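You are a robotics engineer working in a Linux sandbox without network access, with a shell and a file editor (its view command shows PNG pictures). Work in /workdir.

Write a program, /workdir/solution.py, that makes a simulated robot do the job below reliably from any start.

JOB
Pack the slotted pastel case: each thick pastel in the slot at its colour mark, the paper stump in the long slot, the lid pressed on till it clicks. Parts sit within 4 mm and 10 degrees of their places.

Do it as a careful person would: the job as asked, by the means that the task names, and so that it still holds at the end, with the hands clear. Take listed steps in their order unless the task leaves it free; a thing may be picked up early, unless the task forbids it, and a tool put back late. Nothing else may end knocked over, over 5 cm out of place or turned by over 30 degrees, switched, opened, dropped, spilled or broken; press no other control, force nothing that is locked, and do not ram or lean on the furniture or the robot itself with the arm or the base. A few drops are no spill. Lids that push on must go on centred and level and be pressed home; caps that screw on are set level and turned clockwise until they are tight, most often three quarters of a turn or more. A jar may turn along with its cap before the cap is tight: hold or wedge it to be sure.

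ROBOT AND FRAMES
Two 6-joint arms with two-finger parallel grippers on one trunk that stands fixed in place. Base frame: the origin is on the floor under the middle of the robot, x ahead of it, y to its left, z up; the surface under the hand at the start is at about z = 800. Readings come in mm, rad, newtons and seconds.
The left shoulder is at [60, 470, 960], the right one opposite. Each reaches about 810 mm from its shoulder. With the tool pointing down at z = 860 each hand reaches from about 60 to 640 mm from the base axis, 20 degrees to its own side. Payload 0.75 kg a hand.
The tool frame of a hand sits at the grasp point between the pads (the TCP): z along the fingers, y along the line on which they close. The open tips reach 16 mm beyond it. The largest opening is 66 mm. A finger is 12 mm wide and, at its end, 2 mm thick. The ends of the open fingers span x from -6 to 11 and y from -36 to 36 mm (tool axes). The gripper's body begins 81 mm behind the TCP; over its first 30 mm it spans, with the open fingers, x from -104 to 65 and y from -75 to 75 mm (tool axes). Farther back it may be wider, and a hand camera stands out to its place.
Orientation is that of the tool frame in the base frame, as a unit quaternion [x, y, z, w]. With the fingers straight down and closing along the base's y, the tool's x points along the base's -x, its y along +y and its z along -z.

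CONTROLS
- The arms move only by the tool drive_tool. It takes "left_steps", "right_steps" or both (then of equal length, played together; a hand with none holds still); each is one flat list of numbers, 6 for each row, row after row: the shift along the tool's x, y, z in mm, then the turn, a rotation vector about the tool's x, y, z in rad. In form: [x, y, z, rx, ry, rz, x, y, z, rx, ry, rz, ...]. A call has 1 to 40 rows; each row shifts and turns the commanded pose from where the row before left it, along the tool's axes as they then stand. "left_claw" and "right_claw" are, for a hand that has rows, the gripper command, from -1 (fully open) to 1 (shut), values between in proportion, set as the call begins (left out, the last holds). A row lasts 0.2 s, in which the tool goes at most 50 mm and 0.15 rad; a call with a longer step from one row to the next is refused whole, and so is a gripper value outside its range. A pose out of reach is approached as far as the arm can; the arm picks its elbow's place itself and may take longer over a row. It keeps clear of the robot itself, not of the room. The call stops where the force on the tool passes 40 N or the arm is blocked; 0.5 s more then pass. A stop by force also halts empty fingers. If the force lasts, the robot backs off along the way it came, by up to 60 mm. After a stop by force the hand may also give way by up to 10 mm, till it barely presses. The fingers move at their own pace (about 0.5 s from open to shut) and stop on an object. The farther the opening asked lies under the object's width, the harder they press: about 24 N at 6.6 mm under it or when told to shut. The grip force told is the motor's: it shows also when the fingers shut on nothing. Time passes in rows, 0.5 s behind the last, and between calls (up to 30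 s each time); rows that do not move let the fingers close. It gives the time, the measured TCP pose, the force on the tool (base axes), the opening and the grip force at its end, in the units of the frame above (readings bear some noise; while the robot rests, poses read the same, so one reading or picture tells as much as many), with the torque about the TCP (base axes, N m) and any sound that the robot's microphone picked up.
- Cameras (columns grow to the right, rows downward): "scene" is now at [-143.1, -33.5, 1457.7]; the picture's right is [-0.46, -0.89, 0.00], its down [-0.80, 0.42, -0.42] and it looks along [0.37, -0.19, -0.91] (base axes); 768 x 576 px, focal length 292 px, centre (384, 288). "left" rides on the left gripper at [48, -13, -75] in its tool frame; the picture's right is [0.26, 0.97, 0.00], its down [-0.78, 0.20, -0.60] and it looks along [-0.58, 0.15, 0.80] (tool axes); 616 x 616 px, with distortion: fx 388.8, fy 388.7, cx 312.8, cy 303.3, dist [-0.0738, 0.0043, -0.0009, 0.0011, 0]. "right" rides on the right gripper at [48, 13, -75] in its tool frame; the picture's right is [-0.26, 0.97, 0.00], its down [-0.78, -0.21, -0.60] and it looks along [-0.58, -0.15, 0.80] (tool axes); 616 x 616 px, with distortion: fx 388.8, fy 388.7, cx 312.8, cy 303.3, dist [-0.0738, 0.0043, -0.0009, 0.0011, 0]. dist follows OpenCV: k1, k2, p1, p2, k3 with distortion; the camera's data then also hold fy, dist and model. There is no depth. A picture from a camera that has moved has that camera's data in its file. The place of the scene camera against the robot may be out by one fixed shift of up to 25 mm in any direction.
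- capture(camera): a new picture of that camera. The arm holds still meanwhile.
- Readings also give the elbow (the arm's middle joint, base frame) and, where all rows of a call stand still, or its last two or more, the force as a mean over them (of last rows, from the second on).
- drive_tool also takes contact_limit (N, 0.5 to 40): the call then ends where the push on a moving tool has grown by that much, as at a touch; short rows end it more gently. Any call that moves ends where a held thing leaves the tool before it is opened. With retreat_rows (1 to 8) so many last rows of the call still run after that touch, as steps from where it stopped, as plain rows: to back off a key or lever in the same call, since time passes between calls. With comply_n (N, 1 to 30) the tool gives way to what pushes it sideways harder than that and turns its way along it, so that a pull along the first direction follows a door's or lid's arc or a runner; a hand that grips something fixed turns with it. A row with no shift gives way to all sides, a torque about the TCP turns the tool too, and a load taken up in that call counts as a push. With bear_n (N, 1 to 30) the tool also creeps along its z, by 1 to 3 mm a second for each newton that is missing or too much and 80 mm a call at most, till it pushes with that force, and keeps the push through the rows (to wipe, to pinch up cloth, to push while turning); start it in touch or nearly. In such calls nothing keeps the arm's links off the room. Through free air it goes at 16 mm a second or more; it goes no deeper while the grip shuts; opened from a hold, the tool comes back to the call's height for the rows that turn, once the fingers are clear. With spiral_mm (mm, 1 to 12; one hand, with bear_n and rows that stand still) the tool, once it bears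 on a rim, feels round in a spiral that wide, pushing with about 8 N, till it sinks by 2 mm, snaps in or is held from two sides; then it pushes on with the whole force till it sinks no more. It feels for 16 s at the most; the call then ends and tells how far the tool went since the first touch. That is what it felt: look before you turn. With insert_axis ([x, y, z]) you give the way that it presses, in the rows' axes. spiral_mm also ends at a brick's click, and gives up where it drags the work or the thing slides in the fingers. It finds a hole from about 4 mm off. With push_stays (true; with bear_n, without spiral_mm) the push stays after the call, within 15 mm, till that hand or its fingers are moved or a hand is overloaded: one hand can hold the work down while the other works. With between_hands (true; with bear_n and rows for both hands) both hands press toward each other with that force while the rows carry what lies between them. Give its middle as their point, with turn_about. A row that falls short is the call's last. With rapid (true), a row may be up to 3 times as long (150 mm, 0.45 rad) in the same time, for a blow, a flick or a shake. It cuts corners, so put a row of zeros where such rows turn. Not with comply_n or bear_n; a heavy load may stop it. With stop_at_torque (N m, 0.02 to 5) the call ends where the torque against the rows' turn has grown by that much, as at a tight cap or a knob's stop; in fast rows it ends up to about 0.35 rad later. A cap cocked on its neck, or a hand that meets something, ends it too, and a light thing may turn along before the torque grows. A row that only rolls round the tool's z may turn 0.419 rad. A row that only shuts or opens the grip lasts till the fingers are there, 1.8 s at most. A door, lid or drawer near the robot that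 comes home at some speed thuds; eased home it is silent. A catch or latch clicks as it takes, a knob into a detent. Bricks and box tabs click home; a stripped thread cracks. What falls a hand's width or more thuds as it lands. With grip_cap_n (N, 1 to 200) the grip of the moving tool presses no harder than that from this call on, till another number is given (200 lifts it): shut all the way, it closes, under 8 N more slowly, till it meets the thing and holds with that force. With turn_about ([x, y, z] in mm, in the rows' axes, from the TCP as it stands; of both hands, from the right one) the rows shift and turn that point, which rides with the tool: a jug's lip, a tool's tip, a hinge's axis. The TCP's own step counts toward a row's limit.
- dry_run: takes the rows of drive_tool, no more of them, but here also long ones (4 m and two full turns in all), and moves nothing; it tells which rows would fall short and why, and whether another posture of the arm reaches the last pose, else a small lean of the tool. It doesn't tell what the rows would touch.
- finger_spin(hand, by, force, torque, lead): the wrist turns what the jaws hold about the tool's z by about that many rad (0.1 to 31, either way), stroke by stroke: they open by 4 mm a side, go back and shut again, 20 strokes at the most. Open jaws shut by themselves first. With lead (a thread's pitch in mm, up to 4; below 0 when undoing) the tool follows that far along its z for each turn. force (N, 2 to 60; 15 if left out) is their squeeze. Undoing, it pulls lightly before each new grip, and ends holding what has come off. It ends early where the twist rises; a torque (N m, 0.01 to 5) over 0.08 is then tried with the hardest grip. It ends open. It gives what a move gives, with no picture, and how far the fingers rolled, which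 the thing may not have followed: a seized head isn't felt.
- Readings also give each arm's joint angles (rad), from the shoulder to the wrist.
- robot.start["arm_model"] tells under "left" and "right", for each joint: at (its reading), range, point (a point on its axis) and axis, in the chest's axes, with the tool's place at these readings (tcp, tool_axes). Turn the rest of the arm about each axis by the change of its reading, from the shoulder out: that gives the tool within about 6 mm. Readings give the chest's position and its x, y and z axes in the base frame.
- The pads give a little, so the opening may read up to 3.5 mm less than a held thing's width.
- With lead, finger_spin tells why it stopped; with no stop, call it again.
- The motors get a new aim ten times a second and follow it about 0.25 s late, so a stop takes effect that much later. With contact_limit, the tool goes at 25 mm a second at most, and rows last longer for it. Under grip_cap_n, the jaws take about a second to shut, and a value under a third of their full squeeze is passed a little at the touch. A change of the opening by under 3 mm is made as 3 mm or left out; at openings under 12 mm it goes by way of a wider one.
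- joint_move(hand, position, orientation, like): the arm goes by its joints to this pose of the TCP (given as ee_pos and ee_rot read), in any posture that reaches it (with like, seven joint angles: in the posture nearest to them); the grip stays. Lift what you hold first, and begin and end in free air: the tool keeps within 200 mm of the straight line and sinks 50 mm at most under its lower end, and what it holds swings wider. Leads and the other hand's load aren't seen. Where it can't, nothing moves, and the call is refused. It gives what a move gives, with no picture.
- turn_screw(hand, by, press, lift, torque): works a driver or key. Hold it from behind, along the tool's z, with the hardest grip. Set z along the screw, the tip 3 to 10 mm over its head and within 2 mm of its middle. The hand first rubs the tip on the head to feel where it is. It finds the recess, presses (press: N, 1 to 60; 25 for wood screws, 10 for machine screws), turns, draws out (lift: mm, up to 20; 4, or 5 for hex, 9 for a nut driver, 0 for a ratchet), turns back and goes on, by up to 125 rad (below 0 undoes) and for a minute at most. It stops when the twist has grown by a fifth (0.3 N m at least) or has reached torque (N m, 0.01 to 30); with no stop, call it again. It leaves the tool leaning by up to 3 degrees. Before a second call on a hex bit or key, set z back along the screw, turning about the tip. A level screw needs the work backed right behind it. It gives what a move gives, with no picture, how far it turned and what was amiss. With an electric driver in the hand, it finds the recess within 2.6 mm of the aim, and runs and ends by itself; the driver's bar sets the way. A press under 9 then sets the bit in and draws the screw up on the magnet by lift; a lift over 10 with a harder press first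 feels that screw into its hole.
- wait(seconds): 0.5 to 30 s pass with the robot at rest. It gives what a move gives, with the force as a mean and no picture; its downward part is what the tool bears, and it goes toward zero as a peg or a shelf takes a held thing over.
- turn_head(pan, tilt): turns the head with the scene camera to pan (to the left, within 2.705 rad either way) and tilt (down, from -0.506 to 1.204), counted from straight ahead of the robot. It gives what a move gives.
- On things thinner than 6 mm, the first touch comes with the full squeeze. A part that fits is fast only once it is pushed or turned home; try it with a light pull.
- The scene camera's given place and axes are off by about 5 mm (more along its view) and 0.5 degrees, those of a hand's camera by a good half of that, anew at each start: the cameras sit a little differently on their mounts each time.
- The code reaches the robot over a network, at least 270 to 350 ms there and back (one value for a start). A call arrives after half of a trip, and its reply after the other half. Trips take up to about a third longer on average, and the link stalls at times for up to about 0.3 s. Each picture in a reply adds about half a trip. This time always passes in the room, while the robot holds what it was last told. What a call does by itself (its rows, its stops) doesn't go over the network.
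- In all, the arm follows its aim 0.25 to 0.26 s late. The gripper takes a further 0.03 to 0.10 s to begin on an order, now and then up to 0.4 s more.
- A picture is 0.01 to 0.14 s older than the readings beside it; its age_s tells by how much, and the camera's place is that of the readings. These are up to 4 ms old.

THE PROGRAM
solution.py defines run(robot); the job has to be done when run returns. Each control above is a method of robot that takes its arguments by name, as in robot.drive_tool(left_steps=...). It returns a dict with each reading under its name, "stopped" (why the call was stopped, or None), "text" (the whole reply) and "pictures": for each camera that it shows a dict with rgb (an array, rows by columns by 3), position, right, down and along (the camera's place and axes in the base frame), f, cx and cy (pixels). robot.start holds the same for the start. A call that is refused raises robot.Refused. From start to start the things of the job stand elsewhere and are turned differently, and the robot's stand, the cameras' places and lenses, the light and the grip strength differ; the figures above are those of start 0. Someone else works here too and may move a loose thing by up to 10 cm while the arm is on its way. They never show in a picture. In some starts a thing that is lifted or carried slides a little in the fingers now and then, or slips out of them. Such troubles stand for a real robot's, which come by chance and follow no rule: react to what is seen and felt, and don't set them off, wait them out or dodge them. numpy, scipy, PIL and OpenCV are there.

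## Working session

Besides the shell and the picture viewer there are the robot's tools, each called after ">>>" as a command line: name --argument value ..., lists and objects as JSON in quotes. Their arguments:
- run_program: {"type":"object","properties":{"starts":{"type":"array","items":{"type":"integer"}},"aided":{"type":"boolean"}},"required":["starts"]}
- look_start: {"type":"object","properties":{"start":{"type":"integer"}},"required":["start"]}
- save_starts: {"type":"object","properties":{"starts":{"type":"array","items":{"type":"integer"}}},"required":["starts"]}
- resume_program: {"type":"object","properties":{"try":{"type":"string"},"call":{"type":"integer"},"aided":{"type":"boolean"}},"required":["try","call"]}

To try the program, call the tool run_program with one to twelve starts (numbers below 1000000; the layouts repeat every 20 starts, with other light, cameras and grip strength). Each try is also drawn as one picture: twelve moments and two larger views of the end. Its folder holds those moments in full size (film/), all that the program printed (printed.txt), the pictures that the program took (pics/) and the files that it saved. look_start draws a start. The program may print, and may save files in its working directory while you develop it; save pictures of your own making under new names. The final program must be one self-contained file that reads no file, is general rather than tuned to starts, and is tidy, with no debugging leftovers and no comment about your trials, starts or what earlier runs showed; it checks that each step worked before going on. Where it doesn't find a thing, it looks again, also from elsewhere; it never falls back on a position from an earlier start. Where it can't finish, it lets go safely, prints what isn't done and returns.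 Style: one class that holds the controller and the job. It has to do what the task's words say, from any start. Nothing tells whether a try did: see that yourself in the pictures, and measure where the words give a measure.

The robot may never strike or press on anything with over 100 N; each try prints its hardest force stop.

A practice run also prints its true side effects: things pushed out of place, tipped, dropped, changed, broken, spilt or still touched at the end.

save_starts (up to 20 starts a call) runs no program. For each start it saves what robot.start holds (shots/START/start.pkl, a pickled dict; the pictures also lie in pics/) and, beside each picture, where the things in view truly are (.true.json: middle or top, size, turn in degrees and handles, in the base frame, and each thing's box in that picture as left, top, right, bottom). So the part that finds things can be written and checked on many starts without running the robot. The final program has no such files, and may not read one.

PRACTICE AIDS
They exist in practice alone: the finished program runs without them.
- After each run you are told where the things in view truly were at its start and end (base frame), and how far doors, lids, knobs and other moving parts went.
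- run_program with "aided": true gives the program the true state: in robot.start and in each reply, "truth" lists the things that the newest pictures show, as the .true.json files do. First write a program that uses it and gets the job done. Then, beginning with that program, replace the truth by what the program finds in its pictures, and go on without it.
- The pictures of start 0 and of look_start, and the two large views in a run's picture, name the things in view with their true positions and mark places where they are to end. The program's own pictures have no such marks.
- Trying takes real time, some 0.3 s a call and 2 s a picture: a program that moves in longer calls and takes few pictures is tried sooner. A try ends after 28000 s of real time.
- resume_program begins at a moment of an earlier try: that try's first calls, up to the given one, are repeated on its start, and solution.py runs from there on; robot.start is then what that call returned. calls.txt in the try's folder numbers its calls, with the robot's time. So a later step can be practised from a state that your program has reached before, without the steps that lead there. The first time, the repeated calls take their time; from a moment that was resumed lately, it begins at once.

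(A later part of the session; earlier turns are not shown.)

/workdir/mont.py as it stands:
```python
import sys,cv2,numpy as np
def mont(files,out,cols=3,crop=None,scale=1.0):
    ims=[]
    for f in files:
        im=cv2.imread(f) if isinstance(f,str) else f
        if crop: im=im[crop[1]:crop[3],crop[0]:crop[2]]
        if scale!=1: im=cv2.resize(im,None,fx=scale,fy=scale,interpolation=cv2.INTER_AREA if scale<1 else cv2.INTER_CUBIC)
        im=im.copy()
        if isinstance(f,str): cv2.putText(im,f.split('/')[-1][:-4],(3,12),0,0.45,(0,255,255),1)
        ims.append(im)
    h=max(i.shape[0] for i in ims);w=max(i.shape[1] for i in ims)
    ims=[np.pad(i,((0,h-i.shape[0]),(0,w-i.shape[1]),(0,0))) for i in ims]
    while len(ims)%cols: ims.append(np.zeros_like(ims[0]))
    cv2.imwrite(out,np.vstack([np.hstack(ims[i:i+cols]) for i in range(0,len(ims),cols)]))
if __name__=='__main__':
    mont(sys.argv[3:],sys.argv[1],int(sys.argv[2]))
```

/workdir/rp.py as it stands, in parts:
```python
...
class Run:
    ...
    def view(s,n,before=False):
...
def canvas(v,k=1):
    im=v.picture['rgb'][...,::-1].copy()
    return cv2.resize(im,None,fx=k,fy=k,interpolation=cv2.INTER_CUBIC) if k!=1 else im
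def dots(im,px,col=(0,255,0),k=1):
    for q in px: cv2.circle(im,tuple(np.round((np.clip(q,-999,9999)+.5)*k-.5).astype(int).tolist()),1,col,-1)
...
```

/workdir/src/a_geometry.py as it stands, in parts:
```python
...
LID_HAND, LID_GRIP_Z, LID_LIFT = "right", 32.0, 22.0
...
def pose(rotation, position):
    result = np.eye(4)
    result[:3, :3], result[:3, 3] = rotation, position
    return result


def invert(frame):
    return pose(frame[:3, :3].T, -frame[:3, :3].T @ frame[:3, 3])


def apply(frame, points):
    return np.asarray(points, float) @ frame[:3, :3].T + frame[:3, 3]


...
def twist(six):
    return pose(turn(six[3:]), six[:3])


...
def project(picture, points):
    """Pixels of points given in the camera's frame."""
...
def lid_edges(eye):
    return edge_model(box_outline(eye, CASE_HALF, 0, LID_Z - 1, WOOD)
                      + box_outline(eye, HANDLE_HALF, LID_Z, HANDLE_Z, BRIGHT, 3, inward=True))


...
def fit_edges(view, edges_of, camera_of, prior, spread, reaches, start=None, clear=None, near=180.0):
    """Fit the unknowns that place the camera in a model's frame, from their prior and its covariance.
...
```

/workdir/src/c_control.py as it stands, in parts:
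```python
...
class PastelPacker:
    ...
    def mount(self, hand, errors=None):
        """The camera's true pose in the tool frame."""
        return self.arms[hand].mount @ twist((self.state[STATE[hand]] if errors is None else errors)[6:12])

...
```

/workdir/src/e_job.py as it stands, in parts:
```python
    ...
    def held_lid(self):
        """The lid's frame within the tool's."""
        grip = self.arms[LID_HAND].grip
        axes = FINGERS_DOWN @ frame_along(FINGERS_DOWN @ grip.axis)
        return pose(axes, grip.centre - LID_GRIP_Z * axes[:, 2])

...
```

>>> run_program --starts '[102,104,105,106,111,112,114,117]'

```text
start 102: the program ran to its end; ended at 1578 s after 870 calls; force stops 0; side effects: none; picture: runs/011_start102/film.png
truly, at the start (base frame, mm): slotted pastel case middle [338.0, -163.0, 810.0], turned -87.0 degrees; thick cream pastel middle [314.0, 97.0, 814.0], turned 6.0 degrees; thick yellow pastel middle [369.0, 260.0, 814.0], turned 7.0 degrees; thick pink pastel middle [445.0, 60.0, 811.0], turned -41.0 degrees; thick orange pastel middle [296.0, 252.0, 814.0], turned 7.0 degrees; thick red pastel middle [300.0, 213.0, 814.0], turned 7.0 degrees; thick brown pastel middle [309.0, 135.0, 814.0], turned 7.0 degrees; thick white pastel middle [378.0, 183.0, 814.0], turned 7.0 degrees; thick grey pastel middle [374.0, 221.0, 814.0], turned 7.0 degrees; thick teal pastel middle [304.0, 174.0, 814.0], turned 7.0 degrees; thick blue pastel middle [318.0, 58.0, 814.0], turned 7.0 degrees; thick purple pastel middle [383.0, 144.0, 814.0], turned 7.0 degrees; thick black pastel middle [346.0, 11.0, 808.0], turned 172.0 degrees; thick paper stump middle [328.0, 297.0, 814.0], turned 7.0 degrees; pastel case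 lid middle [338.0, -458.0, 821.0], turned -92.0 degrees; ribbed sorting board middle [341.0, 178.0, 805.0], turned -83.0 degrees
truly, at the end (base frame, mm): slotted pastel case middle [338.0, -163.0, 810.0], turned -87.0 degrees; thick cream pastel middle [291.0, -58.0, 817.0], turned 3.0 degrees; thick yellow pastel middle [292.0, -91.0, 817.0], turned 3.0 degrees; thick pink pastel middle [293.0, -128.0, 817.0], turned 4.0 degrees; thick orange pastel middle [297.0, -167.0, 818.0], turned 2.0 degrees; thick red pastel middle [300.0, -202.0, 818.0], turned 4.0 degrees; thick brown pastel middle [301.0, -234.0, 817.0], turned 2.0 degrees; pastel case lid middle [338.0, -163.0, 838.0], turned -87.0 degrees; ribbed sorting board middle [341.0, 180.0, 805.0], turned -83.0 degrees; cream pastel middle [538.0, -374.0, 807.0], turned -52.0 degrees; graphite stick middle [521.0, -141.0, 803.0], turned 122.0 degrees; blank pastel card middle [605.0, 295.0, 803.0], turned -88.0 degrees; oak moulding sample middle [530.0, -95.0, 805.0], turned 108.0 degrees; sunset painting middle [631.0, -352.0, 808.0], turned -63.0 degrees; walnut moulding sample middle [576.0, -99.0, 805.0], turned 108.0 degrees; microfibre cloth middle [630.0, 523.0, 811.0], its own corners [[548.0, 601.0, 803.0], [546.0, 591.0, 809.0], [534.0, 585.0, 812.0], [555.0, 602.0, 820.0]], 27% lying open
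Setback: the right hand missed the black rod.
Setback: the right hand missed the black rod.
The case is packed and shut.
cpu 209 pics 261 clock 1578

start 104: the program ran to its end; ended at 1387 s after 783 calls; force stops 0; side effects: none; picture: runs/011_start104/film.png
truly, at the start (base frame, mm): slotted pastel case middle [462.0, -161.0, 810.0], turned -97.0 degrees; thick cream pastel middle [392.0, 91.0, 814.0], turned -7.0 degrees; thick yellow pastel middle [484.0, 238.0, 814.0], turned -7.0 degrees; thick pink pastel middle [466.0, 83.0, 814.0], turned -7.0 degrees; thick orange pastel middle [411.0, 246.0, 814.0], turned -7.0 degrees; thick red pastel middle [406.0, 207.0, 814.0], turned -7.0 degrees; thick brown pastel middle [397.0, 130.0, 814.0], turned -7.0 degrees; thick white pastel middle [474.0, 160.0, 814.0], turned -7.0 degrees; thick grey pastel middle [523.0, 196.0, 813.0], turned -3.0 degrees; thick teal pastel middle [401.0, 169.0, 814.0], turned -7.0 degrees; thick blue pastel middle [366.0, -6.0, 808.0], turned 157.0 degrees; thick purple pastel middle [470.0, 121.0, 814.0], turned -7.0 degrees; thick black pastel middle [484.0, -17.0, 808.0], turned 173.0 degrees; thick paper stump middle [452.0, 283.0, 814.0], turned -7.0 degrees; pastel case lid middle [468.0, -468.0, 821.0], turned -88.0 degrees; ribbed sorting board middle [438.0, 165.0, 805.0], turned -97.0 degrees
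truly, at the end (base frame, mm): slotted pastel case middle [462.0, -162.0, 810.0], turned -97.0 degrees; thick cream pastel middle [435.0, -52.0, 817.0], turned -7.0 degrees; thick yellow pastel middle [432.0, -85.0, 817.0], turned -2.0 degrees; thick pink pastel middle [424.0, -122.0, 817.0], turned -6.0 degrees; thick orange pastel middle [422.0, -158.0, 817.0], turned -7.0 degrees; thick red pastel middle [418.0, -191.0, 817.0], turned -8.0 degrees; thick brown pastel middle [411.0, -232.0, 818.0], turned -7.0 degrees; pastel case lid middle [462.0, -162.0, 838.0], turned -97.0 degrees; ribbed sorting board middle [438.0, 165.0, 805.0], turned -97.0 degrees; cream pastel middle [638.0, -374.0, 807.0], turned -52.0 degrees; graphite stick middle [621.0, -141.0, 803.0], turned 122.0 degrees; blank pastel card middle [705.0, 295.0, 803.0], turned -88.0 degrees; oak moulding sample middle [630.0, -95.0, 805.0], turned 108.0 degrees; sunset painting middle [731.0, -352.0, 808.0], turned -63.0 degrees
Setback: the white rod does not seem to lie in its slot.
Setback: the left hand missed the black rod.
The case is packed and shut.
cpu 143 pics 199 clock 1387

start 105: the program ran to its end; ended at 1224 s after 586 calls; force stops 0; side effects: none; picture: runs/011_start105/film.png
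truly, at the start (base frame, mm): slotted pastel case middle [356.0, -194.0, 810.0], turned -95.0 degrees; thick cream pastel middle [316.0, 57.0, 814.0], turned 0.0 degrees; thick yellow pastel middle [390.0, 213.0, 814.0], turned 0.0 degrees; thick pink pastel middle [390.0, 57.0, 814.0], turned 0.0 degrees; thick orange pastel middle [316.0, 213.0, 814.0], turned 0.0 degrees; thick red pastel middle [316.0, 174.0, 814.0], turned 0.0 degrees; thick brown pastel middle [316.0, 96.0, 814.0], turned 0.0 degrees; thick white pastel middle [449.0, 143.0, 808.0], turned 82.0 degrees; thick grey pastel middle [390.0, 174.0, 814.0], turned 0.0 degrees; thick teal pastel middle [316.0, 135.0, 814.0], turned 0.0 degrees; thick blue pastel middle [330.0, -38.0, 808.0], turned 180.0 degrees; thick purple pastel middle [390.0, 96.0, 814.0], turned 0.0 degrees; thick black pastel middle [390.0, 18.0, 814.0], turned 0.0 degrees; thick paper stump middle [353.0, 254.0, 814.0], turned 0.0 degrees; pastel case lid middle [387.0, -520.0, 821.0], turned -96.0 degrees; ribbed sorting board middle [353.0, 135.0, 805.0], turned -90.0 degrees
truly, at the end (base frame, mm): slotted pastel case middle [356.0, -194.0, 810.0], turned -95.0 degrees; thick cream pastel middle [316.0, 59.0, 814.0], turned 0.0 degrees; thick yellow pastel middle [391.0, 215.0, 814.0], turned 0.0 degrees; thick pink pastel middle [390.0, 59.0, 814.0], turned 0.0 degrees; thick orange pastel middle [317.0, 215.0, 814.0], turned 0.0 degrees; thick red pastel middle [316.0, 175.0, 814.0], turned 0.0 degrees; thick brown pastel middle [316.0, 98.0, 814.0], turned 0.0 degrees; thick white pastel middle [404.0, -90.0, 817.0], turned -10.0 degrees; thick grey pastel middle [401.0, -123.0, 817.0], turned -5.0 degrees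; thick teal pastel middle [397.0, -161.0, 817.0], turned -4.0 degrees; thick blue pastel middle [396.0, -196.0, 817.0], turned 173.0 degrees; thick purple pastel middle [390.0, -231.0, 817.0], turned -5.0 degrees; thick black pastel middle [390.0, 22.0, 814.0], turned -1.0 degrees; thick paper stump middle [354.0, 256.0, 814.0], turned 0.0 degrees; pastel case lid middle [387.0, -520.0, 821.0], turned -96.0 degrees; ribbed sorting board middle [353.0, 137.0, 805.0], turned -90.0 degrees
!! 74 stopped in row 1 (right hand): the held thing left the tool; the commanded pose is now the measured one
Setback: the right hand missed the black rod.
Setback: the black rod is not where it was.
Setback: the right hand missed the black rod.
Setback: the right hand missed the black rod.
Setback: the right hand missed the black rod.
Not done: the lid is not on; not in their slots: black, cream, yellow, pink, orange, red, brown, stump.
cpu 270 pics 219 clock 1224

start 106: the program ran to its end; ended at 1329 s after 725 calls; force stops 0; side effects: none; picture: runs/011_start106/film.png
truly, at the start (base frame, mm): slotted pastel case middle [365.0, -163.0, 810.0], turned -89.0 degrees; thick cream pastel middle [322.0, 88.0, 814.0], turned 2.0 degrees; thick yellow pastel middle [390.0, 247.0, 814.0], turned 2.0 degrees; thick pink pastel middle [396.0, 91.0, 814.0], turned 2.0 degrees; thick orange pastel middle [316.0, 244.0, 814.0], turned 2.0 degrees; thick red pastel middle [317.0, 205.0, 814.0], turned 2.0 degrees; thick brown pastel middle [321.0, 127.0, 814.0], turned 2.0 degrees; thick white pastel middle [393.0, 169.0, 814.0], turned 2.0 degrees; thick grey pastel middle [391.0, 208.0, 814.0], turned 2.0 degrees; thick teal pastel middle [319.0, 166.0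, 814.0], turned 2.0 degrees; thick blue pastel middle [309.0, -11.0, 808.0], turned 162.0 degrees; thick purple pastel middle [395.0, 130.0, 814.0], turned 2.0 degrees; thick black pastel middle [398.0, 52.0, 814.0], turned 2.0 degrees; thick paper stump middle [351.0, 286.0, 814.0], turned 2.0 degrees; pastel case lid middle [389.0, -463.0, 821.0], turned -96.0 degrees; ribbed sorting board middle [356.0, 167.0, 805.0], turned -88.0 degrees
truly, at the end (base frame, mm): slotted pastel case middle [365.0, -164.0, 810.0], turned -88.0 degrees; pastel case lid middle [365.0, -164.0, 838.0], turned -88.0 degrees; ribbed sorting board middle [356.0, 172.0, 805.0], turned -88.0 degrees; cream pastel middle [538.0, -374.0, 807.0], turned -52.0 degrees; blank pastel card middle [605.0, 295.0, 803.0], turned -88.0 degrees; oak moulding sample middle [530.0, -95.0, 805.0], turned 108.0 degrees; sunset painting middle [631.0, -352.0, 808.0], turned -63.0 degrees; walnut moulding sample middle [576.0, -99.0, 805.0], turned 108.0 degrees; microfibre cloth middle [630.0, 523.0, 811.0], its own corners [[548.0, 601.0, 803.0], [546.0, 591.0, 809.0], [534.0, 585.0, 812.0], [555.0, 602.0, 820.0]], 27% lying open; blending stump middle [575.0, 71.0, 805.0], turned -6.0 degrees; sanding block middle [622.0, -104.0, 810.0], turned -89.0 degrees; fixative pump middle [670.0, 125.0, 996.0], slid to -0.0 (shut 0.0, open 6.0); fixative bottle middle [670.0, 125.0, 890.0], turned -90.0 degrees; pencil middle [590.0, 45.0, 804.0], turned 3.0 degrees; terracotta pastel middle [672.0, -532.0, 811.0], turned -92.0 degrees
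truly, parts that move: fixative pump slides from 0 (shut) to 6 (open) mm: -0 at the start, -0 to -0 on the way, -0 at the end
Setback: the left hand missed the grey rod.
Setback: the black rod does not seem to lie in its slot.
The case is packed and shut.
cpu 149 pics 200 clock 1329

start 111: the program ran to its end; ended at 1556 s after 868 calls; force stops 0; side effects: none; picture: runs/011_start111/film.png
truly, at the start (base frame, mm): slotted pastel case middle [488.0, -161.0, 810.0], turned -98.0 degrees; thick cream pastel middle [393.0, 102.0, 814.0], turned 0.0 degrees; thick yellow pastel middle [466.0, 258.0, 814.0], turned 0.0 degrees; thick pink pastel middle [467.0, 102.0, 814.0], turned 0.0 degrees; thick orange pastel middle [392.0, 258.0, 814.0], turned 0.0 degrees; thick red pastel middle [392.0, 219.0, 814.0], turned 0.0 degrees; thick brown pastel middle [392.0, 141.0, 814.0], turned 0.0 degrees; thick white pastel middle [466.0, 180.0, 814.0], turned 0.0 degrees; thick grey pastel middle [466.0, 219.0, 814.0], turned 0.0 degrees; thick teal pastel middle [392.0, 180.0, 814.0], turned 0.0 degrees; thick blue pastel middle [393.0, 63.0, 814.0], turned 0.0 degrees; thick purple pastel middle [467.0, 141.0, 814.0], turned 0.0 degrees; thick black pastel middle [489.0, 31.0, 808.0], turned 178.0 degrees; thick paper stump middle [429.0, 299.0, 814.0], turned 0.0 degrees; pastel case lid middle [490.0, -460.0, 821.0], turned -90.0 degrees; ribbed sorting board middle [429.0, 180.0, 805.0], turned -90.0 degrees
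truly, at the end (base frame, mm): slotted pastel case middle [488.0, -161.0, 810.0], turned -98.0 degrees; thick cream pastel middle [462.0, -47.0, 817.0], turned -9.0 degrees; thick yellow pastel middle [457.0, -82.0, 817.0], turned -5.0 degrees; thick pink pastel middle [454.0, -121.0, 817.0], turned -7.0 degrees; thick orange pastel middle [448.0, -154.0, 817.0], turned -7.0 degrees; thick red pastel middle [442.0, -191.0, 818.0], turned -7.0 degrees; thick brown pastel middle [436.0, -226.0, 818.0], turned -4.0 degrees; thick white pastel middle [544.0, -58.0, 817.0], turned -6.0 degrees; thick grey pastel middle [538.0, -96.0, 817.0], turned -7.0 degrees; thick teal pastel middle [531.0, -131.0, 817.0], turned -5.0 degrees; thick blue pastel middle [525.0, -167.0, 817.0], turned -7.0 degrees; thick purple pastel middle [522.0, -203.0, 817.0], turned -8.0 degrees; thick black pastel middle [517.0, -237.0, 817.0], turned 171.0 degrees; thick paper stump middle [476.0, -267.0, 817.0], turned -8.0 degrees; pastel case lid middle [488.0, -459.0, 821.0], turned -90.0 degrees; ribbed sorting board middle [429.0, 181.0, 805.0], turned -90.0 degrees
Setback: the lid does not show as it should in the fingers.
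Setback: the lid does not show as it should in the fingers.
Setback: the lid does not show as it should in the fingers.
Setback: the lid does not show as it should in the fingers.
Setback: the lid does not show as it should in the fingers.
Not done: the lid is not on; not in their slots: none.
cpu 103 pics 213 clock 1555

start 112: the program ran to its end; ended at 1641 s after 918 calls; force stops 0; side effects: none; picture: runs/011_start112/film.png
truly, at the start (base frame, mm): slotted pastel case middle [402.0, -106.0, 810.0], turned 84.0 degrees; thick cream pastel middle [373.0, 137.0, 814.0], turned 0.0 degrees; thick yellow pastel middle [500.0, 289.0, 811.0], turned -4.0 degrees; thick pink pastel middle [447.0, 137.0, 814.0], turned 0.0 degrees; thick orange pastel middle [373.0, 293.0, 814.0], turned 0.0 degrees; thick red pastel middle [373.0, 254.0, 814.0], turned 0.0 degrees; thick brown pastel middle [373.0, 176.0, 814.0], turned 0.0 degrees; thick white pastel middle [447.0, 215.0, 814.0], turned 0.0 degrees; thick grey pastel middle [447.0, 254.0, 814.0], turned 0.0 degrees; thick teal pastel middle [323.0, 220.0, 808.0], turned -99.0 degrees; thick blue pastel middle [373.0, 98.0, 814.0], turned 0.0 degrees; thick purple pastel middle [447.0, 176.0, 814.0], turned 0.0 degrees; thick black pastel middle [500.0, 80.0, 808.0], turned -118.0 degrees; thick paper stump middle [410.0, 334.0, 814.0], turned 0.0 degrees; pastel case lid middle [430.0, -417.0, 821.0], turned -86.0 degrees; ribbed sorting board middle [410.0, 215.0, 805.0], turned -90.0 degrees
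truly, at the end (base frame, mm): slotted pastel case middle [402.0, -106.0, 810.0], turned 84.0 degrees; thick cream pastel middle [431.0, -215.0, 817.0], turned -6.0 degrees; thick yellow pastel middle [436.0, -182.0, 817.0], turned -3.0 degrees; thick pink pastel middle [437.0, -146.0, 817.0], turned -8.0 degrees; thick orange pastel middle [441.0, -107.0, 818.0], turned -6.0 degrees; thick red pastel middle [445.0, -76.0, 818.0], turned -3.0 degrees; thick brown pastel middle [447.0, -39.0, 818.0], turned -1.0 degrees; thick white pastel middle [349.0, -208.0, 817.0], turned -6.0 degrees; thick grey pastel middle [355.0, -171.0, 817.0], turned -6.0 degrees; thick teal pastel middle [355.0, -139.0, 817.0], turned 175.0 degrees; thick blue pastel middle [361.0, -100.0, 817.0], turned -7.0 degrees; thick purple pastel middle [364.0, -67.0, 817.0], turned -9.0 degrees; thick black pastel middle [369.0, -29.0, 817.0], turned 169.0 degrees; thick paper stump middle [413.0, 1.0, 817.0], turned -7.0 degrees; pastel case lid middle [431.0, -416.0, 821.0], turned -86.0 degrees; ribbed sorting board middle [411.0, 216.0, 805.0], turned -91.0 degrees
Setback: the left hand missed the black rod.
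Setback: the black rod is not where it was.
Setback: the black rod is not where it was.
Setback: the black rod is not where it was.
Setback: the lid does not show as it should in the fingers.
Not done: the lid is not on; not in their slots: none.
cpu 214 pics 263 clock 1640

start 114: the program ran to its end; ended at 1394 s after 755 calls; force stops 0; side effects: none; picture: runs/011_start114/film.png
truly, at the start (base frame, mm): slotted pastel case middle [487.0, -195.0, 810.0], turned 86.0 degrees; thick cream pastel middle [450.0, 27.0, 814.0], turned 2.0 degrees; thick yellow pastel middle [517.0, 186.0, 814.0], turned 2.0 degrees; thick pink pastel middle [524.0, 30.0, 814.0], turned 2.0 degrees; thick orange pastel middle [443.0, 183.0, 814.0], turned 2.0 degrees; thick red pastel middle [445.0, 144.0, 814.0], turned 2.0 degrees; thick brown pastel middle [448.0, 66.0, 814.0], turned 2.0 degrees; thick white pastel middle [520.0, 108.0, 814.0], turned 2.0 degrees; thick grey pastel middle [519.0, 147.0, 814.0], turned 2.0 degrees; thick teal pastel middle [446.0, 105.0, 814.0], turned 2.0 degrees; thick blue pastel middle [451.0, -12.0, 814.0], turned 2.0 degrees; thick purple pastel middle [522.0, 69.0, 814.0], turned 2.0 degrees; thick black pastel middle [525.0, -9.0, 814.0], turned 2.0 degrees; thick paper stump middle [478.0, 225.0, 814.0], turned 2.0 degrees; pastel case lid middle [506.0, -502.0, 821.0], turned 84.0 degrees; ribbed sorting board middle [483.0, 106.0, 805.0], turned -88.0 degrees
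truly, at the end (base frame, mm): slotted pastel case middle [486.0, -196.0, 810.0], turned 86.0 degrees; thick cream pastel middle [520.0, -309.0, 818.0], turned -4.0 degrees; thick yellow pastel middle [519.0, -271.0, 817.0], turned -3.0 degrees; thick pink pastel middle [524.0, -235.0, 818.0], turned -8.0 degrees; thick orange pastel middle [526.0, -200.0, 818.0], turned -4.0 degrees; thick red pastel middle [530.0, -161.0, 817.0], turned -3.0 degrees; thick brown pastel middle [529.0, -126.0, 818.0], turned -2.0 degrees; thick white pastel middle [435.0, -303.0, 818.0], turned -4.0 degrees; thick grey pastel middle [442.0, -264.0, 817.0], turned -2.0 degrees; thick teal pastel middle [441.0, -228.0, 817.0], turned -3.0 degrees; thick blue pastel middle [445.0, -192.0, 817.0], turned -4.0 degrees; thick purple pastel middle [448.0, -155.0, 817.0], turned -3.0 degrees; thick black pastel middle [454.0, -120.0, 817.0], turned -1.0 degrees; thick paper stump middle [495.0, -87.0, 817.0], turned -4.0 degrees; pastel case lid middle [507.0, -504.0, 821.0], turned 84.0 degrees; ribbed sorting board middle [483.0, 109.0, 805.0], turned -88.0 degrees
Setback: the lid does not show as it should in the fingers.
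Setback: the lid does not show as it should in the fingers.
Setback: the lid is not where it was.
Setback: the lid does not show as it should in the fingers.
Setback: the lid is not where it was.
Not done: the lid is not on; not in their slots: none.
cpu 106 pics 203 clock 1394

start 117: the program ran to its end; ended at 1330 s after 765 calls; force stops 0; side effects: none; picture: runs/011_start117/film.png
truly, at the start (base frame, mm): slotted pastel case middle [372.0, -154.0, 810.0], turned -98.0 degrees; thick cream pastel middle [303.0, 83.0, 814.0], turned -5.0 degrees; thick yellow pastel middle [391.0, 232.0, 814.0], turned -5.0 degrees; thick pink pastel middle [376.0, 76.0, 814.0], turned -5.0 degrees; thick orange pastel middle [317.0, 238.0, 814.0], turned -5.0 degrees; thick red pastel middle [313.0, 199.0, 814.0], turned -5.0 degrees; thick brown pastel middle [306.0, 122.0, 814.0], turned -5.0 degrees; thick white pastel middle [383.0, 154.0, 814.0], turned -5.0 degrees; thick grey pastel middle [387.0, 193.0, 814.0], turned -5.0 degrees; thick teal pastel middle [309.0, 161.0, 814.0], turned -5.0 degrees; thick blue pastel middle [299.0, 44.0, 814.0], turned -5.0 degrees; thick purple pastel middle [380.0, 115.0, 814.0], turned -5.0 degrees; thick black pastel middle [419.0, 28.0, 812.0], turned -29.0 degrees; thick paper stump middle [357.0, 276.0, 814.0], turned -5.0 degrees; pastel case lid middle [389.0, -460.0, 821.0], turned -93.0 degrees; ribbed sorting board middle [346.0, 157.0, 805.0], turned -95.0 degrees
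truly, at the end (base frame, mm): slotted pastel case middle [372.0, -154.0, 810.0], turned -98.0 degrees; thick cream pastel middle [346.0, -42.0, 817.0], turned -8.0 degrees; thick yellow pastel middle [342.0, -77.0, 817.0], turned -9.0 degrees; thick pink pastel middle [338.0, -112.0, 817.0], turned -8.0 degrees; thick orange pastel middle [333.0, -148.0, 817.0], turned -3.0 degrees; thick red pastel middle [328.0, -185.0, 817.0], turned -8.0 degrees; thick brown pastel middle [321.0, -220.0, 818.0], turned -2.0 degrees; thick white pastel middle [428.0, -51.0, 817.0], turned -6.0 degrees; thick grey pastel middle [419.0, -89.0, 817.0], turned -8.0 degrees; thick teal pastel middle [415.0, -124.0, 817.0], turned -7.0 degrees; thick blue pastel middle [413.0, -159.0, 817.0], turned -7.0 degrees; thick purple pastel middle [406.0, -197.0, 818.0], turned -8.0 degrees; thick black pastel middle [403.0, -230.0, 818.0], turned -11.0 degrees; thick paper stump middle [358.0, -260.0, 817.0], turned -8.0 degrees; pastel case lid middle [387.0, -459.0, 821.0], turned -92.0 degrees; ribbed sorting board middle [346.0, 157.0, 805.0], turned -95.0 degrees
Setback: the lid does not show as it should in the fingers.
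Setback: the lid does not show as it should in the fingers.
Setback: the lid does not show as it should in the fingers.
Setback: the lid does not show as it should in the fingers.
Setback: the lid does not show as it should in the fingers.
Not done: the lid is not on; not in their slots: none.
cpu 100 pics 210 clock 1330
```

```bash
cd /workdir; for d in runs/011*; do echo "== $d"; grep -v "transfer\| lid \[" $d/events.txt | cut -c1-150 | head -22; done
```

```text
== runs/011_start102
[24 t73] close views left [351.   10.1 805.7]
[27 t108] examine black [351.   10.1 805.7] 0.32 -> 0.32 [39. 33. 17. 42.] [-107.   20.   20.  -64.]
[27 t108] close views left [249.9 278.2 807.3]
[30 t119] examine black [249.9 278.2 807.3] 0.3 -> 0.25 [28. 58.  9. 10.] [-124.   11.   -8. -101.]
[30 t119] close views left [211.5 131.8 806.2]
[33 t129] examine black [211.5 131.8 806.2] 0.32 -> 0.1 [ 7.  7. 18. 16.] [-104.   24.   10.  -77.]
[33 t129] close views left [252.7 252.5 805.9]
[36 t140] examine black [252.7 252.5 805.9] 0.27 -> 0.25 [23. 61. 11. 12.] [-131.   -2.  -21. -119.]
[36 t140] close views left [211.9 272.2 805.8]
[39 t150] examine black [211.9 272.2 805.8] 0.3 -> 0.09 [ 5.  5.  9. 28.] [-106.    6.  -13.  -67.]
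[39 t150] close views left [211.7 291.9 805.7]
[42 t160] examine black [211.7 291.9 805.7] 0.32 -> 0.12 [ 6.  8. 11. 33.] [-100.    7.  -13.  -60.]
[42 t160] close views left [251.1 267.  806.3]
[45 t171] examine black [251.1 267.  806.3] 0.26 -> 0.26 [26. 60. 11. 13.] [-131.    3.  -17. -113.]
[52 t192] stock 13 [('black', 0.48, 3.3)] 0
[53 t218] aim black None
[54 t220] aim black 17
[55 t223] aim black None
[56 t225] aim black None
[56 t236] fingers right 0 0.0
[56 t236] recover 66.0 0.0
[68 t280] close views left [182.5 213.3 806.4]
== runs/011_start104
[24 t72] close views left [482.  -14.8 806.4]
[27 t106] examine black [482.  -14.8 806.4] 0.32 -> 0.37 [33. 47. 28. 38.] [-152.    6.  -17. -112.]
[27 t106] stock 13 [('black', 0.37, 1.4)] 0
[36 t172] close views right [515.5 -53.1 815. ]
[39 t181] recover 29.5 66.1
[51 t225] close views left [521.  201.6 807.6]
[54 t257] examine grey [521.  201.6 807.6] 0.48 -> 0.52 [50. 58. 38. 64.] [-22.  -6. -34.   4.]
[54 t257] close views left [527.8 243.4 805.2]
[57 t267] examine black [527.8 243.4 805.2] 0.32 -> 0.27 [54. 14. 51. 10.] [-142.   12.  -29. -120.]
[57 t267] close views left [483.1 -13.5 806.7]
[60 t276] examine black [483.1 -13.5 806.7] 0.33 -> 0.35 [46. 32. 38. 25.] [-149.    6.  -15. -113.]
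[60 t276] stock 13 [('black', 0.35, 1.3)] 1
[91 t546] slid right [ 4.  -0.6  0.3] -1
[95 t596] fingers left 0 0.0
[95 t596] recover 0.0 65.9
[107 t641] close views left [484.1  -4.7 806.7]
[110 t673] examine black [484.1  -4.7 806.7] 0.29 -> 0.32 [33. 43. 19. 31.] [-137.    1.  -20. -110.]
[110 t673] stock 13 [('black', 0.32, 1.1)] 5
[111 t676] aim black None
[187 t1301] close views right [ 496.1 -233.1  814.9]
[199 t1370] heard snap
[199 t1372] press [0.2 0.2 0.7] [ 0.3  0.3 -2.3] [-6.8, -6.9, 23.1]
== runs/011_start105
[24 t76] close views left [326.8 -37.9 806.8]
[27 t111] examine blue [326.8 -37.9 806.8] 0.38 -> 0.53 [52. 52. 54. 53.] [ -93.  -62. -118.  -44.]
[27 t111] close views left [387.5  19.5 812.3]
[30 t121] examine black [387.5  19.5 812.3] 0.4 -> 0.36 [38. 26. 44. 47.] [-68.  -5. -18. -46.]
[30 t121] stock 13 [('black', 0.36, 1.9)] 0
[64 t368] aim purple 4
[73 t439] moved board [-1.9  4.3 -0.2] 26 26
[74 t457] fingers right 0 0.0
[74 t457] recover 30.2 0.0
[86 t504] close views left [304.  -25.3 806.6]
[89 t538] examine black [304.  -25.3 806.6] 0.28 -> 0.27 [16. 15. 53. 58.] [-135.    8.   -5. -120.]
[96 t562] stock 13 [('black', 0.52, 2.7)] 5
[97 t591] aim black None
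[98 t593] aim black None
[99 t595] aim black None
[100 t597] aim black None
[100 t597] recover 66.0 46.0
[112 t642] close views left [522.2  13.1 804.9]
[115 t675] examine black [522.2  13.1 804.9] 0.31 -> 0.24 [20. 37. 27. 14.] None
[115 t675] close views left [210.1 188.7 807. ]
[118 t686] examine black [210.1 188.7 807. ] 0.29 -> 0.18 [14. 32. 10. 15.] [-102.   -1.   -2.  -69.]
[118 t686] close views left [218.  227.1 807.5]
== runs/011_start106
[24 t77] close views left [396.6  51.5 812.9]
[27 t112] examine black [396.6  51.5 812.9] 0.41 -> 0.43 [42. 41. 43. 46.] [-62.  -1. -18. -36.]
[27 t112] close views left [307.5 -12.6 807.3]
[30 t121] examine blue [307.5 -12.6 807.3] 0.35 -> 0.54 [54. 54. 55. 56.] [ -74.  -55. -108.  -43.]
[30 t121] stock 13 [] 0
[31 t125] aim white 4
[32 t139] fingers left 0 26.1
[41 t221] aim grey 30
[42 t224] aim grey 31
[43 t227] aim grey 26
[43 t243] fingers left 0 0.0
[43 t243] recover 0.0 66.0
[55 t289] close views left [393.  209.3 811.5]
[58 t322] examine grey [393.  209.3 811.5] 0.42 -> 0.47 [41. 62. 42. 43.] [ -9.  -1. -12.  21.]
[58 t322] close views left [396.8  54.1 811.7]
[61 t332] examine black [396.8  54.1 811.7] 0.4 -> 0.4 [35. 41. 39. 47.] [-65.  -1. -18. -38.]
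[61 t332] stock 13 [('black', 0.4, 1.9)] 1
[103 t657] close views right [ 405.6 -235.   815.6]
[106 t666] recover 29.7 66.0
[118 t711] stock 13 [('stump', 0.51, 3.1)] 6
[121 t752] slid left [-3.5 -0.2  1.2] 7
[170 t1138] aim stump 3
== runs/011_start111
[25 t78] close views left [486.5  33.5 805.5]
[28 t113] examine black [486.5  33.5 805.5] 0.31 -> 0.35 [43. 28. 36. 32.] [-135.   -1.  -23. -107.]
[28 t113] stock 13 [('stump', 0.48, 3.0), ('black', 0.35, 1.3)] 0
[29 t116] aim white 3
[48 t303] fingers left 0 26.2
[66 t479] fingers left 0 26.2
[83 t617] slid left [ 0.  -0.2  1.4] 7
[99 t785] fingers left 0 26.2
[134 t1096] aim stump 4
[156 t1209] recover 65.8 15.4
[161 t1245] stock 13 [] 13
[170 t1290] recover 65.8 15.4
[175 t1326] close views right [ 437.5 -225.1  813.3]
[178 t1337] stock 13 [] 13
[187 t1384] recover 65.8 15.4
[192 t1419] stock 13 [] 13
[201 t1468] recover 65.8 15.4
[206 t1504] stock 13 [] 13
[213 t1537] recover 65.8 15.4
== runs/011_start112
[24 t72] close views left [581.1 100.6 806.9]
[27 t106] examine black [581.1 100.6 806.9] 0.32 -> 0.29 [32. 47. 11. 27.] None
[27 t106] close views left [500.8  78.4 804.1]
[30 t116] examine black [500.8  78.4 804.1] 0.31 -> 0.33 [36. 35. 24. 35.] [-133.   -7.  -29. -109.]
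[30 t116] close views left [327.9 267.5 806.5]
[33 t126] examine black [327.9 267.5 806.5] 0.3 -> 0.27 [11. 58. 50. 13.] [-115.  -23.  -18.  -92.]
[33 t126] close views left [495.7 321.5 805.3]
[36 t136] examine black [495.7 321.5 805.3] 0.3 -> 0.28 [55. 16. 53.  7.] [-137.    6.  -20. -109.]
[36 t136] close views left [327.5 163.3 802.8]
[39 t147] examine black [327.5 163.3 802.8] 0.29 -> 0.29 [22. 57.  9. 41.] [-109.    1.   -8.  -94.]
[39 t147] stock 13 [('black', 0.29, 0.4)] 0
[40 t150] aim white None
[41 t152] aim white None
[69 t394] fingers left 0 26.2
[86 t539] aim black 4
[87 t548] fingers left 0 0.0
[87 t548] recover 0.0 66.0
[99 t593] close views left [584.6  99.4 805.3]
[102 t628] examine black [584.6  99.4 805.3] 0.34 -> 0.27 [27. 48. 10. 24.] None
[102 t628] close views left [576.3 102.4 806.5]
[105 t638] examine black [576.3 102.4 806.5] 0.3 -> 0.27 [42. 31. 26. 10.] None
[105 t638] close views left [501.2  76.7 802.9]
== runs/011_start114
[25 t79] close views left [529.9  -8.4 810.6]
[28 t112] examine black [529.9  -8.4 810.6] 0.4 -> 0.41 [32. 45. 48. 42.] [-69.  -2. -24. -40.]
[28 t112] stock 13 [('black', 0.41, 2.0)] 0
[33 t147] moved case [-7.2 -1.7 -0.2] 22 32
[35 t167] moved case [ 4.7 -1.6  0.1] 34 34
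[39 t195] aim grey None
[72 t474] fingers right 0 26.1
[76 t506] close views right [ 454.1 -120.6  815.4]
[84 t547] moved case [-3.7  1.   0.1] 23 33
[86 t572] moved case [ 3.9 -1.7 -0.1] 35 35
[154 t1120] recover 29.8 15.4
[159 t1152] stock 13 [] 13
[168 t1201] recover 65.8 15.4
[173 t1237] stock 13 [] 13
[177 t1256] recover 65.8 66.0
[182 t1278] close views right [ 523.3 -270.7  815.1]
[185 t1289] stock 13 [] 13
[194 t1330] recover 65.8 15.4
[199 t1366] stock 13 [] 13
[203 t1385] recover 65.8 66.0
== runs/011_start117
[24 t73] close views left [266.1 238.3 807.1]
[27 t107] examine black [266.1 238.3 807.1] 0.25 -> 0.23 [18. 54. 14. 10.] [-116.   -7.  -20.  -97.]
[27 t107] close views left [418.7  30.3 809.8]
[30 t117] examine black [418.7  30.3 809.8] 0.28 -> 0.35 [36. 26. 42. 43.] [-132.  -11.  -36. -110.]
[30 t117] stock 13 [('stump', 0.48, 3.0), ('black', 0.35, 2.5)] 0
[31 t120] aim white 3
[33 t135] slid left [-3.4  0.1  0.5] 0
[55 t310] slid right [-3.1 -0.5 -0.1] 0
[81 t519] close views right [ 401.4 -227.2  816.3]
[87 t550] slid left [-3.4  0.3  1.8] 3
[136 t942] aim stump 4
[156 t1043] recover 29.6 15.2
[161 t1074] close views right [ 321.9 -216.6  816.1]
[164 t1085] stock 13 [] 13
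[171 t1118] recover 29.6 15.2
[176 t1149] stock 13 [] 13
[185 t1189] recover 65.5 15.2
[190 t1224] stock 13 [] 13
[196 t1251] recover 65.5 15.2
[201 t1279] close views right [ 322.4 -216.4  816.1]
[204 t1290] stock 13 [] 13
[210 t1316] recover 65.5 15.2
```

```bash
cd /workdir; cat > t42.py <<'E'
from rp import *
import sys
ims=[]
for name in sys.argv[1:]:
    r=Run(name); p=r.p
    es=[e for e in r.log if e['tag']==('measure_lid',)][:2]
    for e in es:
        v=r.view(e['n']); g=e['grips']['right']; p.arms['right'].grip=SimpleNamespace(**g); before=p.held_lid()
        lid_of=lambda value: before @ pose(np.eye(3), LID_GRIP_Z * Z) @ twist(value) @ pose(np.eye(3), -LID_GRIP_Z * Z)
        im=canvas(v)
        for col,(doubt,reaches) in zip(((0,255,0),(0,0,255)),(((1, 0.4, 0.7, 0.004, 0.008, 0.004), (8, 5, 3)), ((6, 0.6, 4, 0.01, 0.06, 0.01), (40, 24, 14, 8, 5, 3)))):
            fit=fit_edges(v,lid_edges,lambda value: invert(lid_of(value))@p.mount('right'),np.zeros(6),np.diag(np.square(doubt)),reaches)
            print(name,e['n'],fit.count,fit.shown,round(fit.share,2),round(fit.surprise),fit.value[:3],np.degrees(fit.value[3:]))
            if col[1]: dots(im,project(v.picture,apply(invert(fit.camera),lid_edges(fit.camera[:3,3]).points)),col)
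        c=invert(before)@p.mount('right'); dots(im,project(v.picture,apply(invert(c),lid_edges(c[:3,3]).points)),(255,0,255))
        ims.append(im)
mont(ims,'/tmp/m.png',4,scale=0.75)
E
OMP_NUM_THREADS=1 timeout 300 python3 t42.py 011_start111 011_start114 011_start117 011_start102
```

```text
011_start111 153 46 47 0.89 2 [ 0.4 -0.  -0.7] [ 0.1 -0.1 -0.1]
011_start111 153 46 47 0.89 0 [ 0.5 -0.  -0.8] [ 0.1 -0.1 -0.3]
011_start111 154 44 47 1.0 0 [-0.3  0.   0.1] [ 0.  -0.  -0.1]
011_start111 154 46 47 1.0 1 [ 2.9 -0.  -0.1] [-0.   0.6 -0.4]
011_start114 153 46 48 0.88 2 [-0.  -0.4  0.2] [-0.2  0.  -0. ]
011_start114 153 46 48 0.88 1 [-0.  -0.4  0.2] [-0.3  0.  -0.1]
011_start114 154 40 48 0.38 1 [ 0.  -0.   0.1] [-0.2 -0.  -0. ]
011_start114 154 43 49 0.38 0 [2.8 0.  0.1] [-0.3 -0.2 -0. ]
011_start117 155 39 44 0.44 0 [-0.1 -0.1  0.1] [-0.  -0.1  0. ]
011_start117 155 38 44 0.33 0 [-0.1 -0.1  0.1] [-0.  -0.1  0.1]
011_start117 156 34 44 0.33 0 [-0.3 -0.   0.1] [-0.1  0.   0. ]
011_start117 156 35 44 0.12 0 [ 3. -0.  0.] [-0.2  0.6 -0. ]
011_start102 258 44 45 0.88 0 [ 0.   0.  -0.1] [-0.  -0.2 -0.1]
011_start102 258 44 45 0.88 0 [-0.   0.  -0.2] [-0.1 -0.3 -0.2]
011_start102 259 42 45 1.0 0 [-0.5  0.   0. ] [-0.  -0.1 -0.1]
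011_start102 259 41 44 1.0 0 [ 2.8 -0.  -0.1] [-0.   0.5 -0.3]
```

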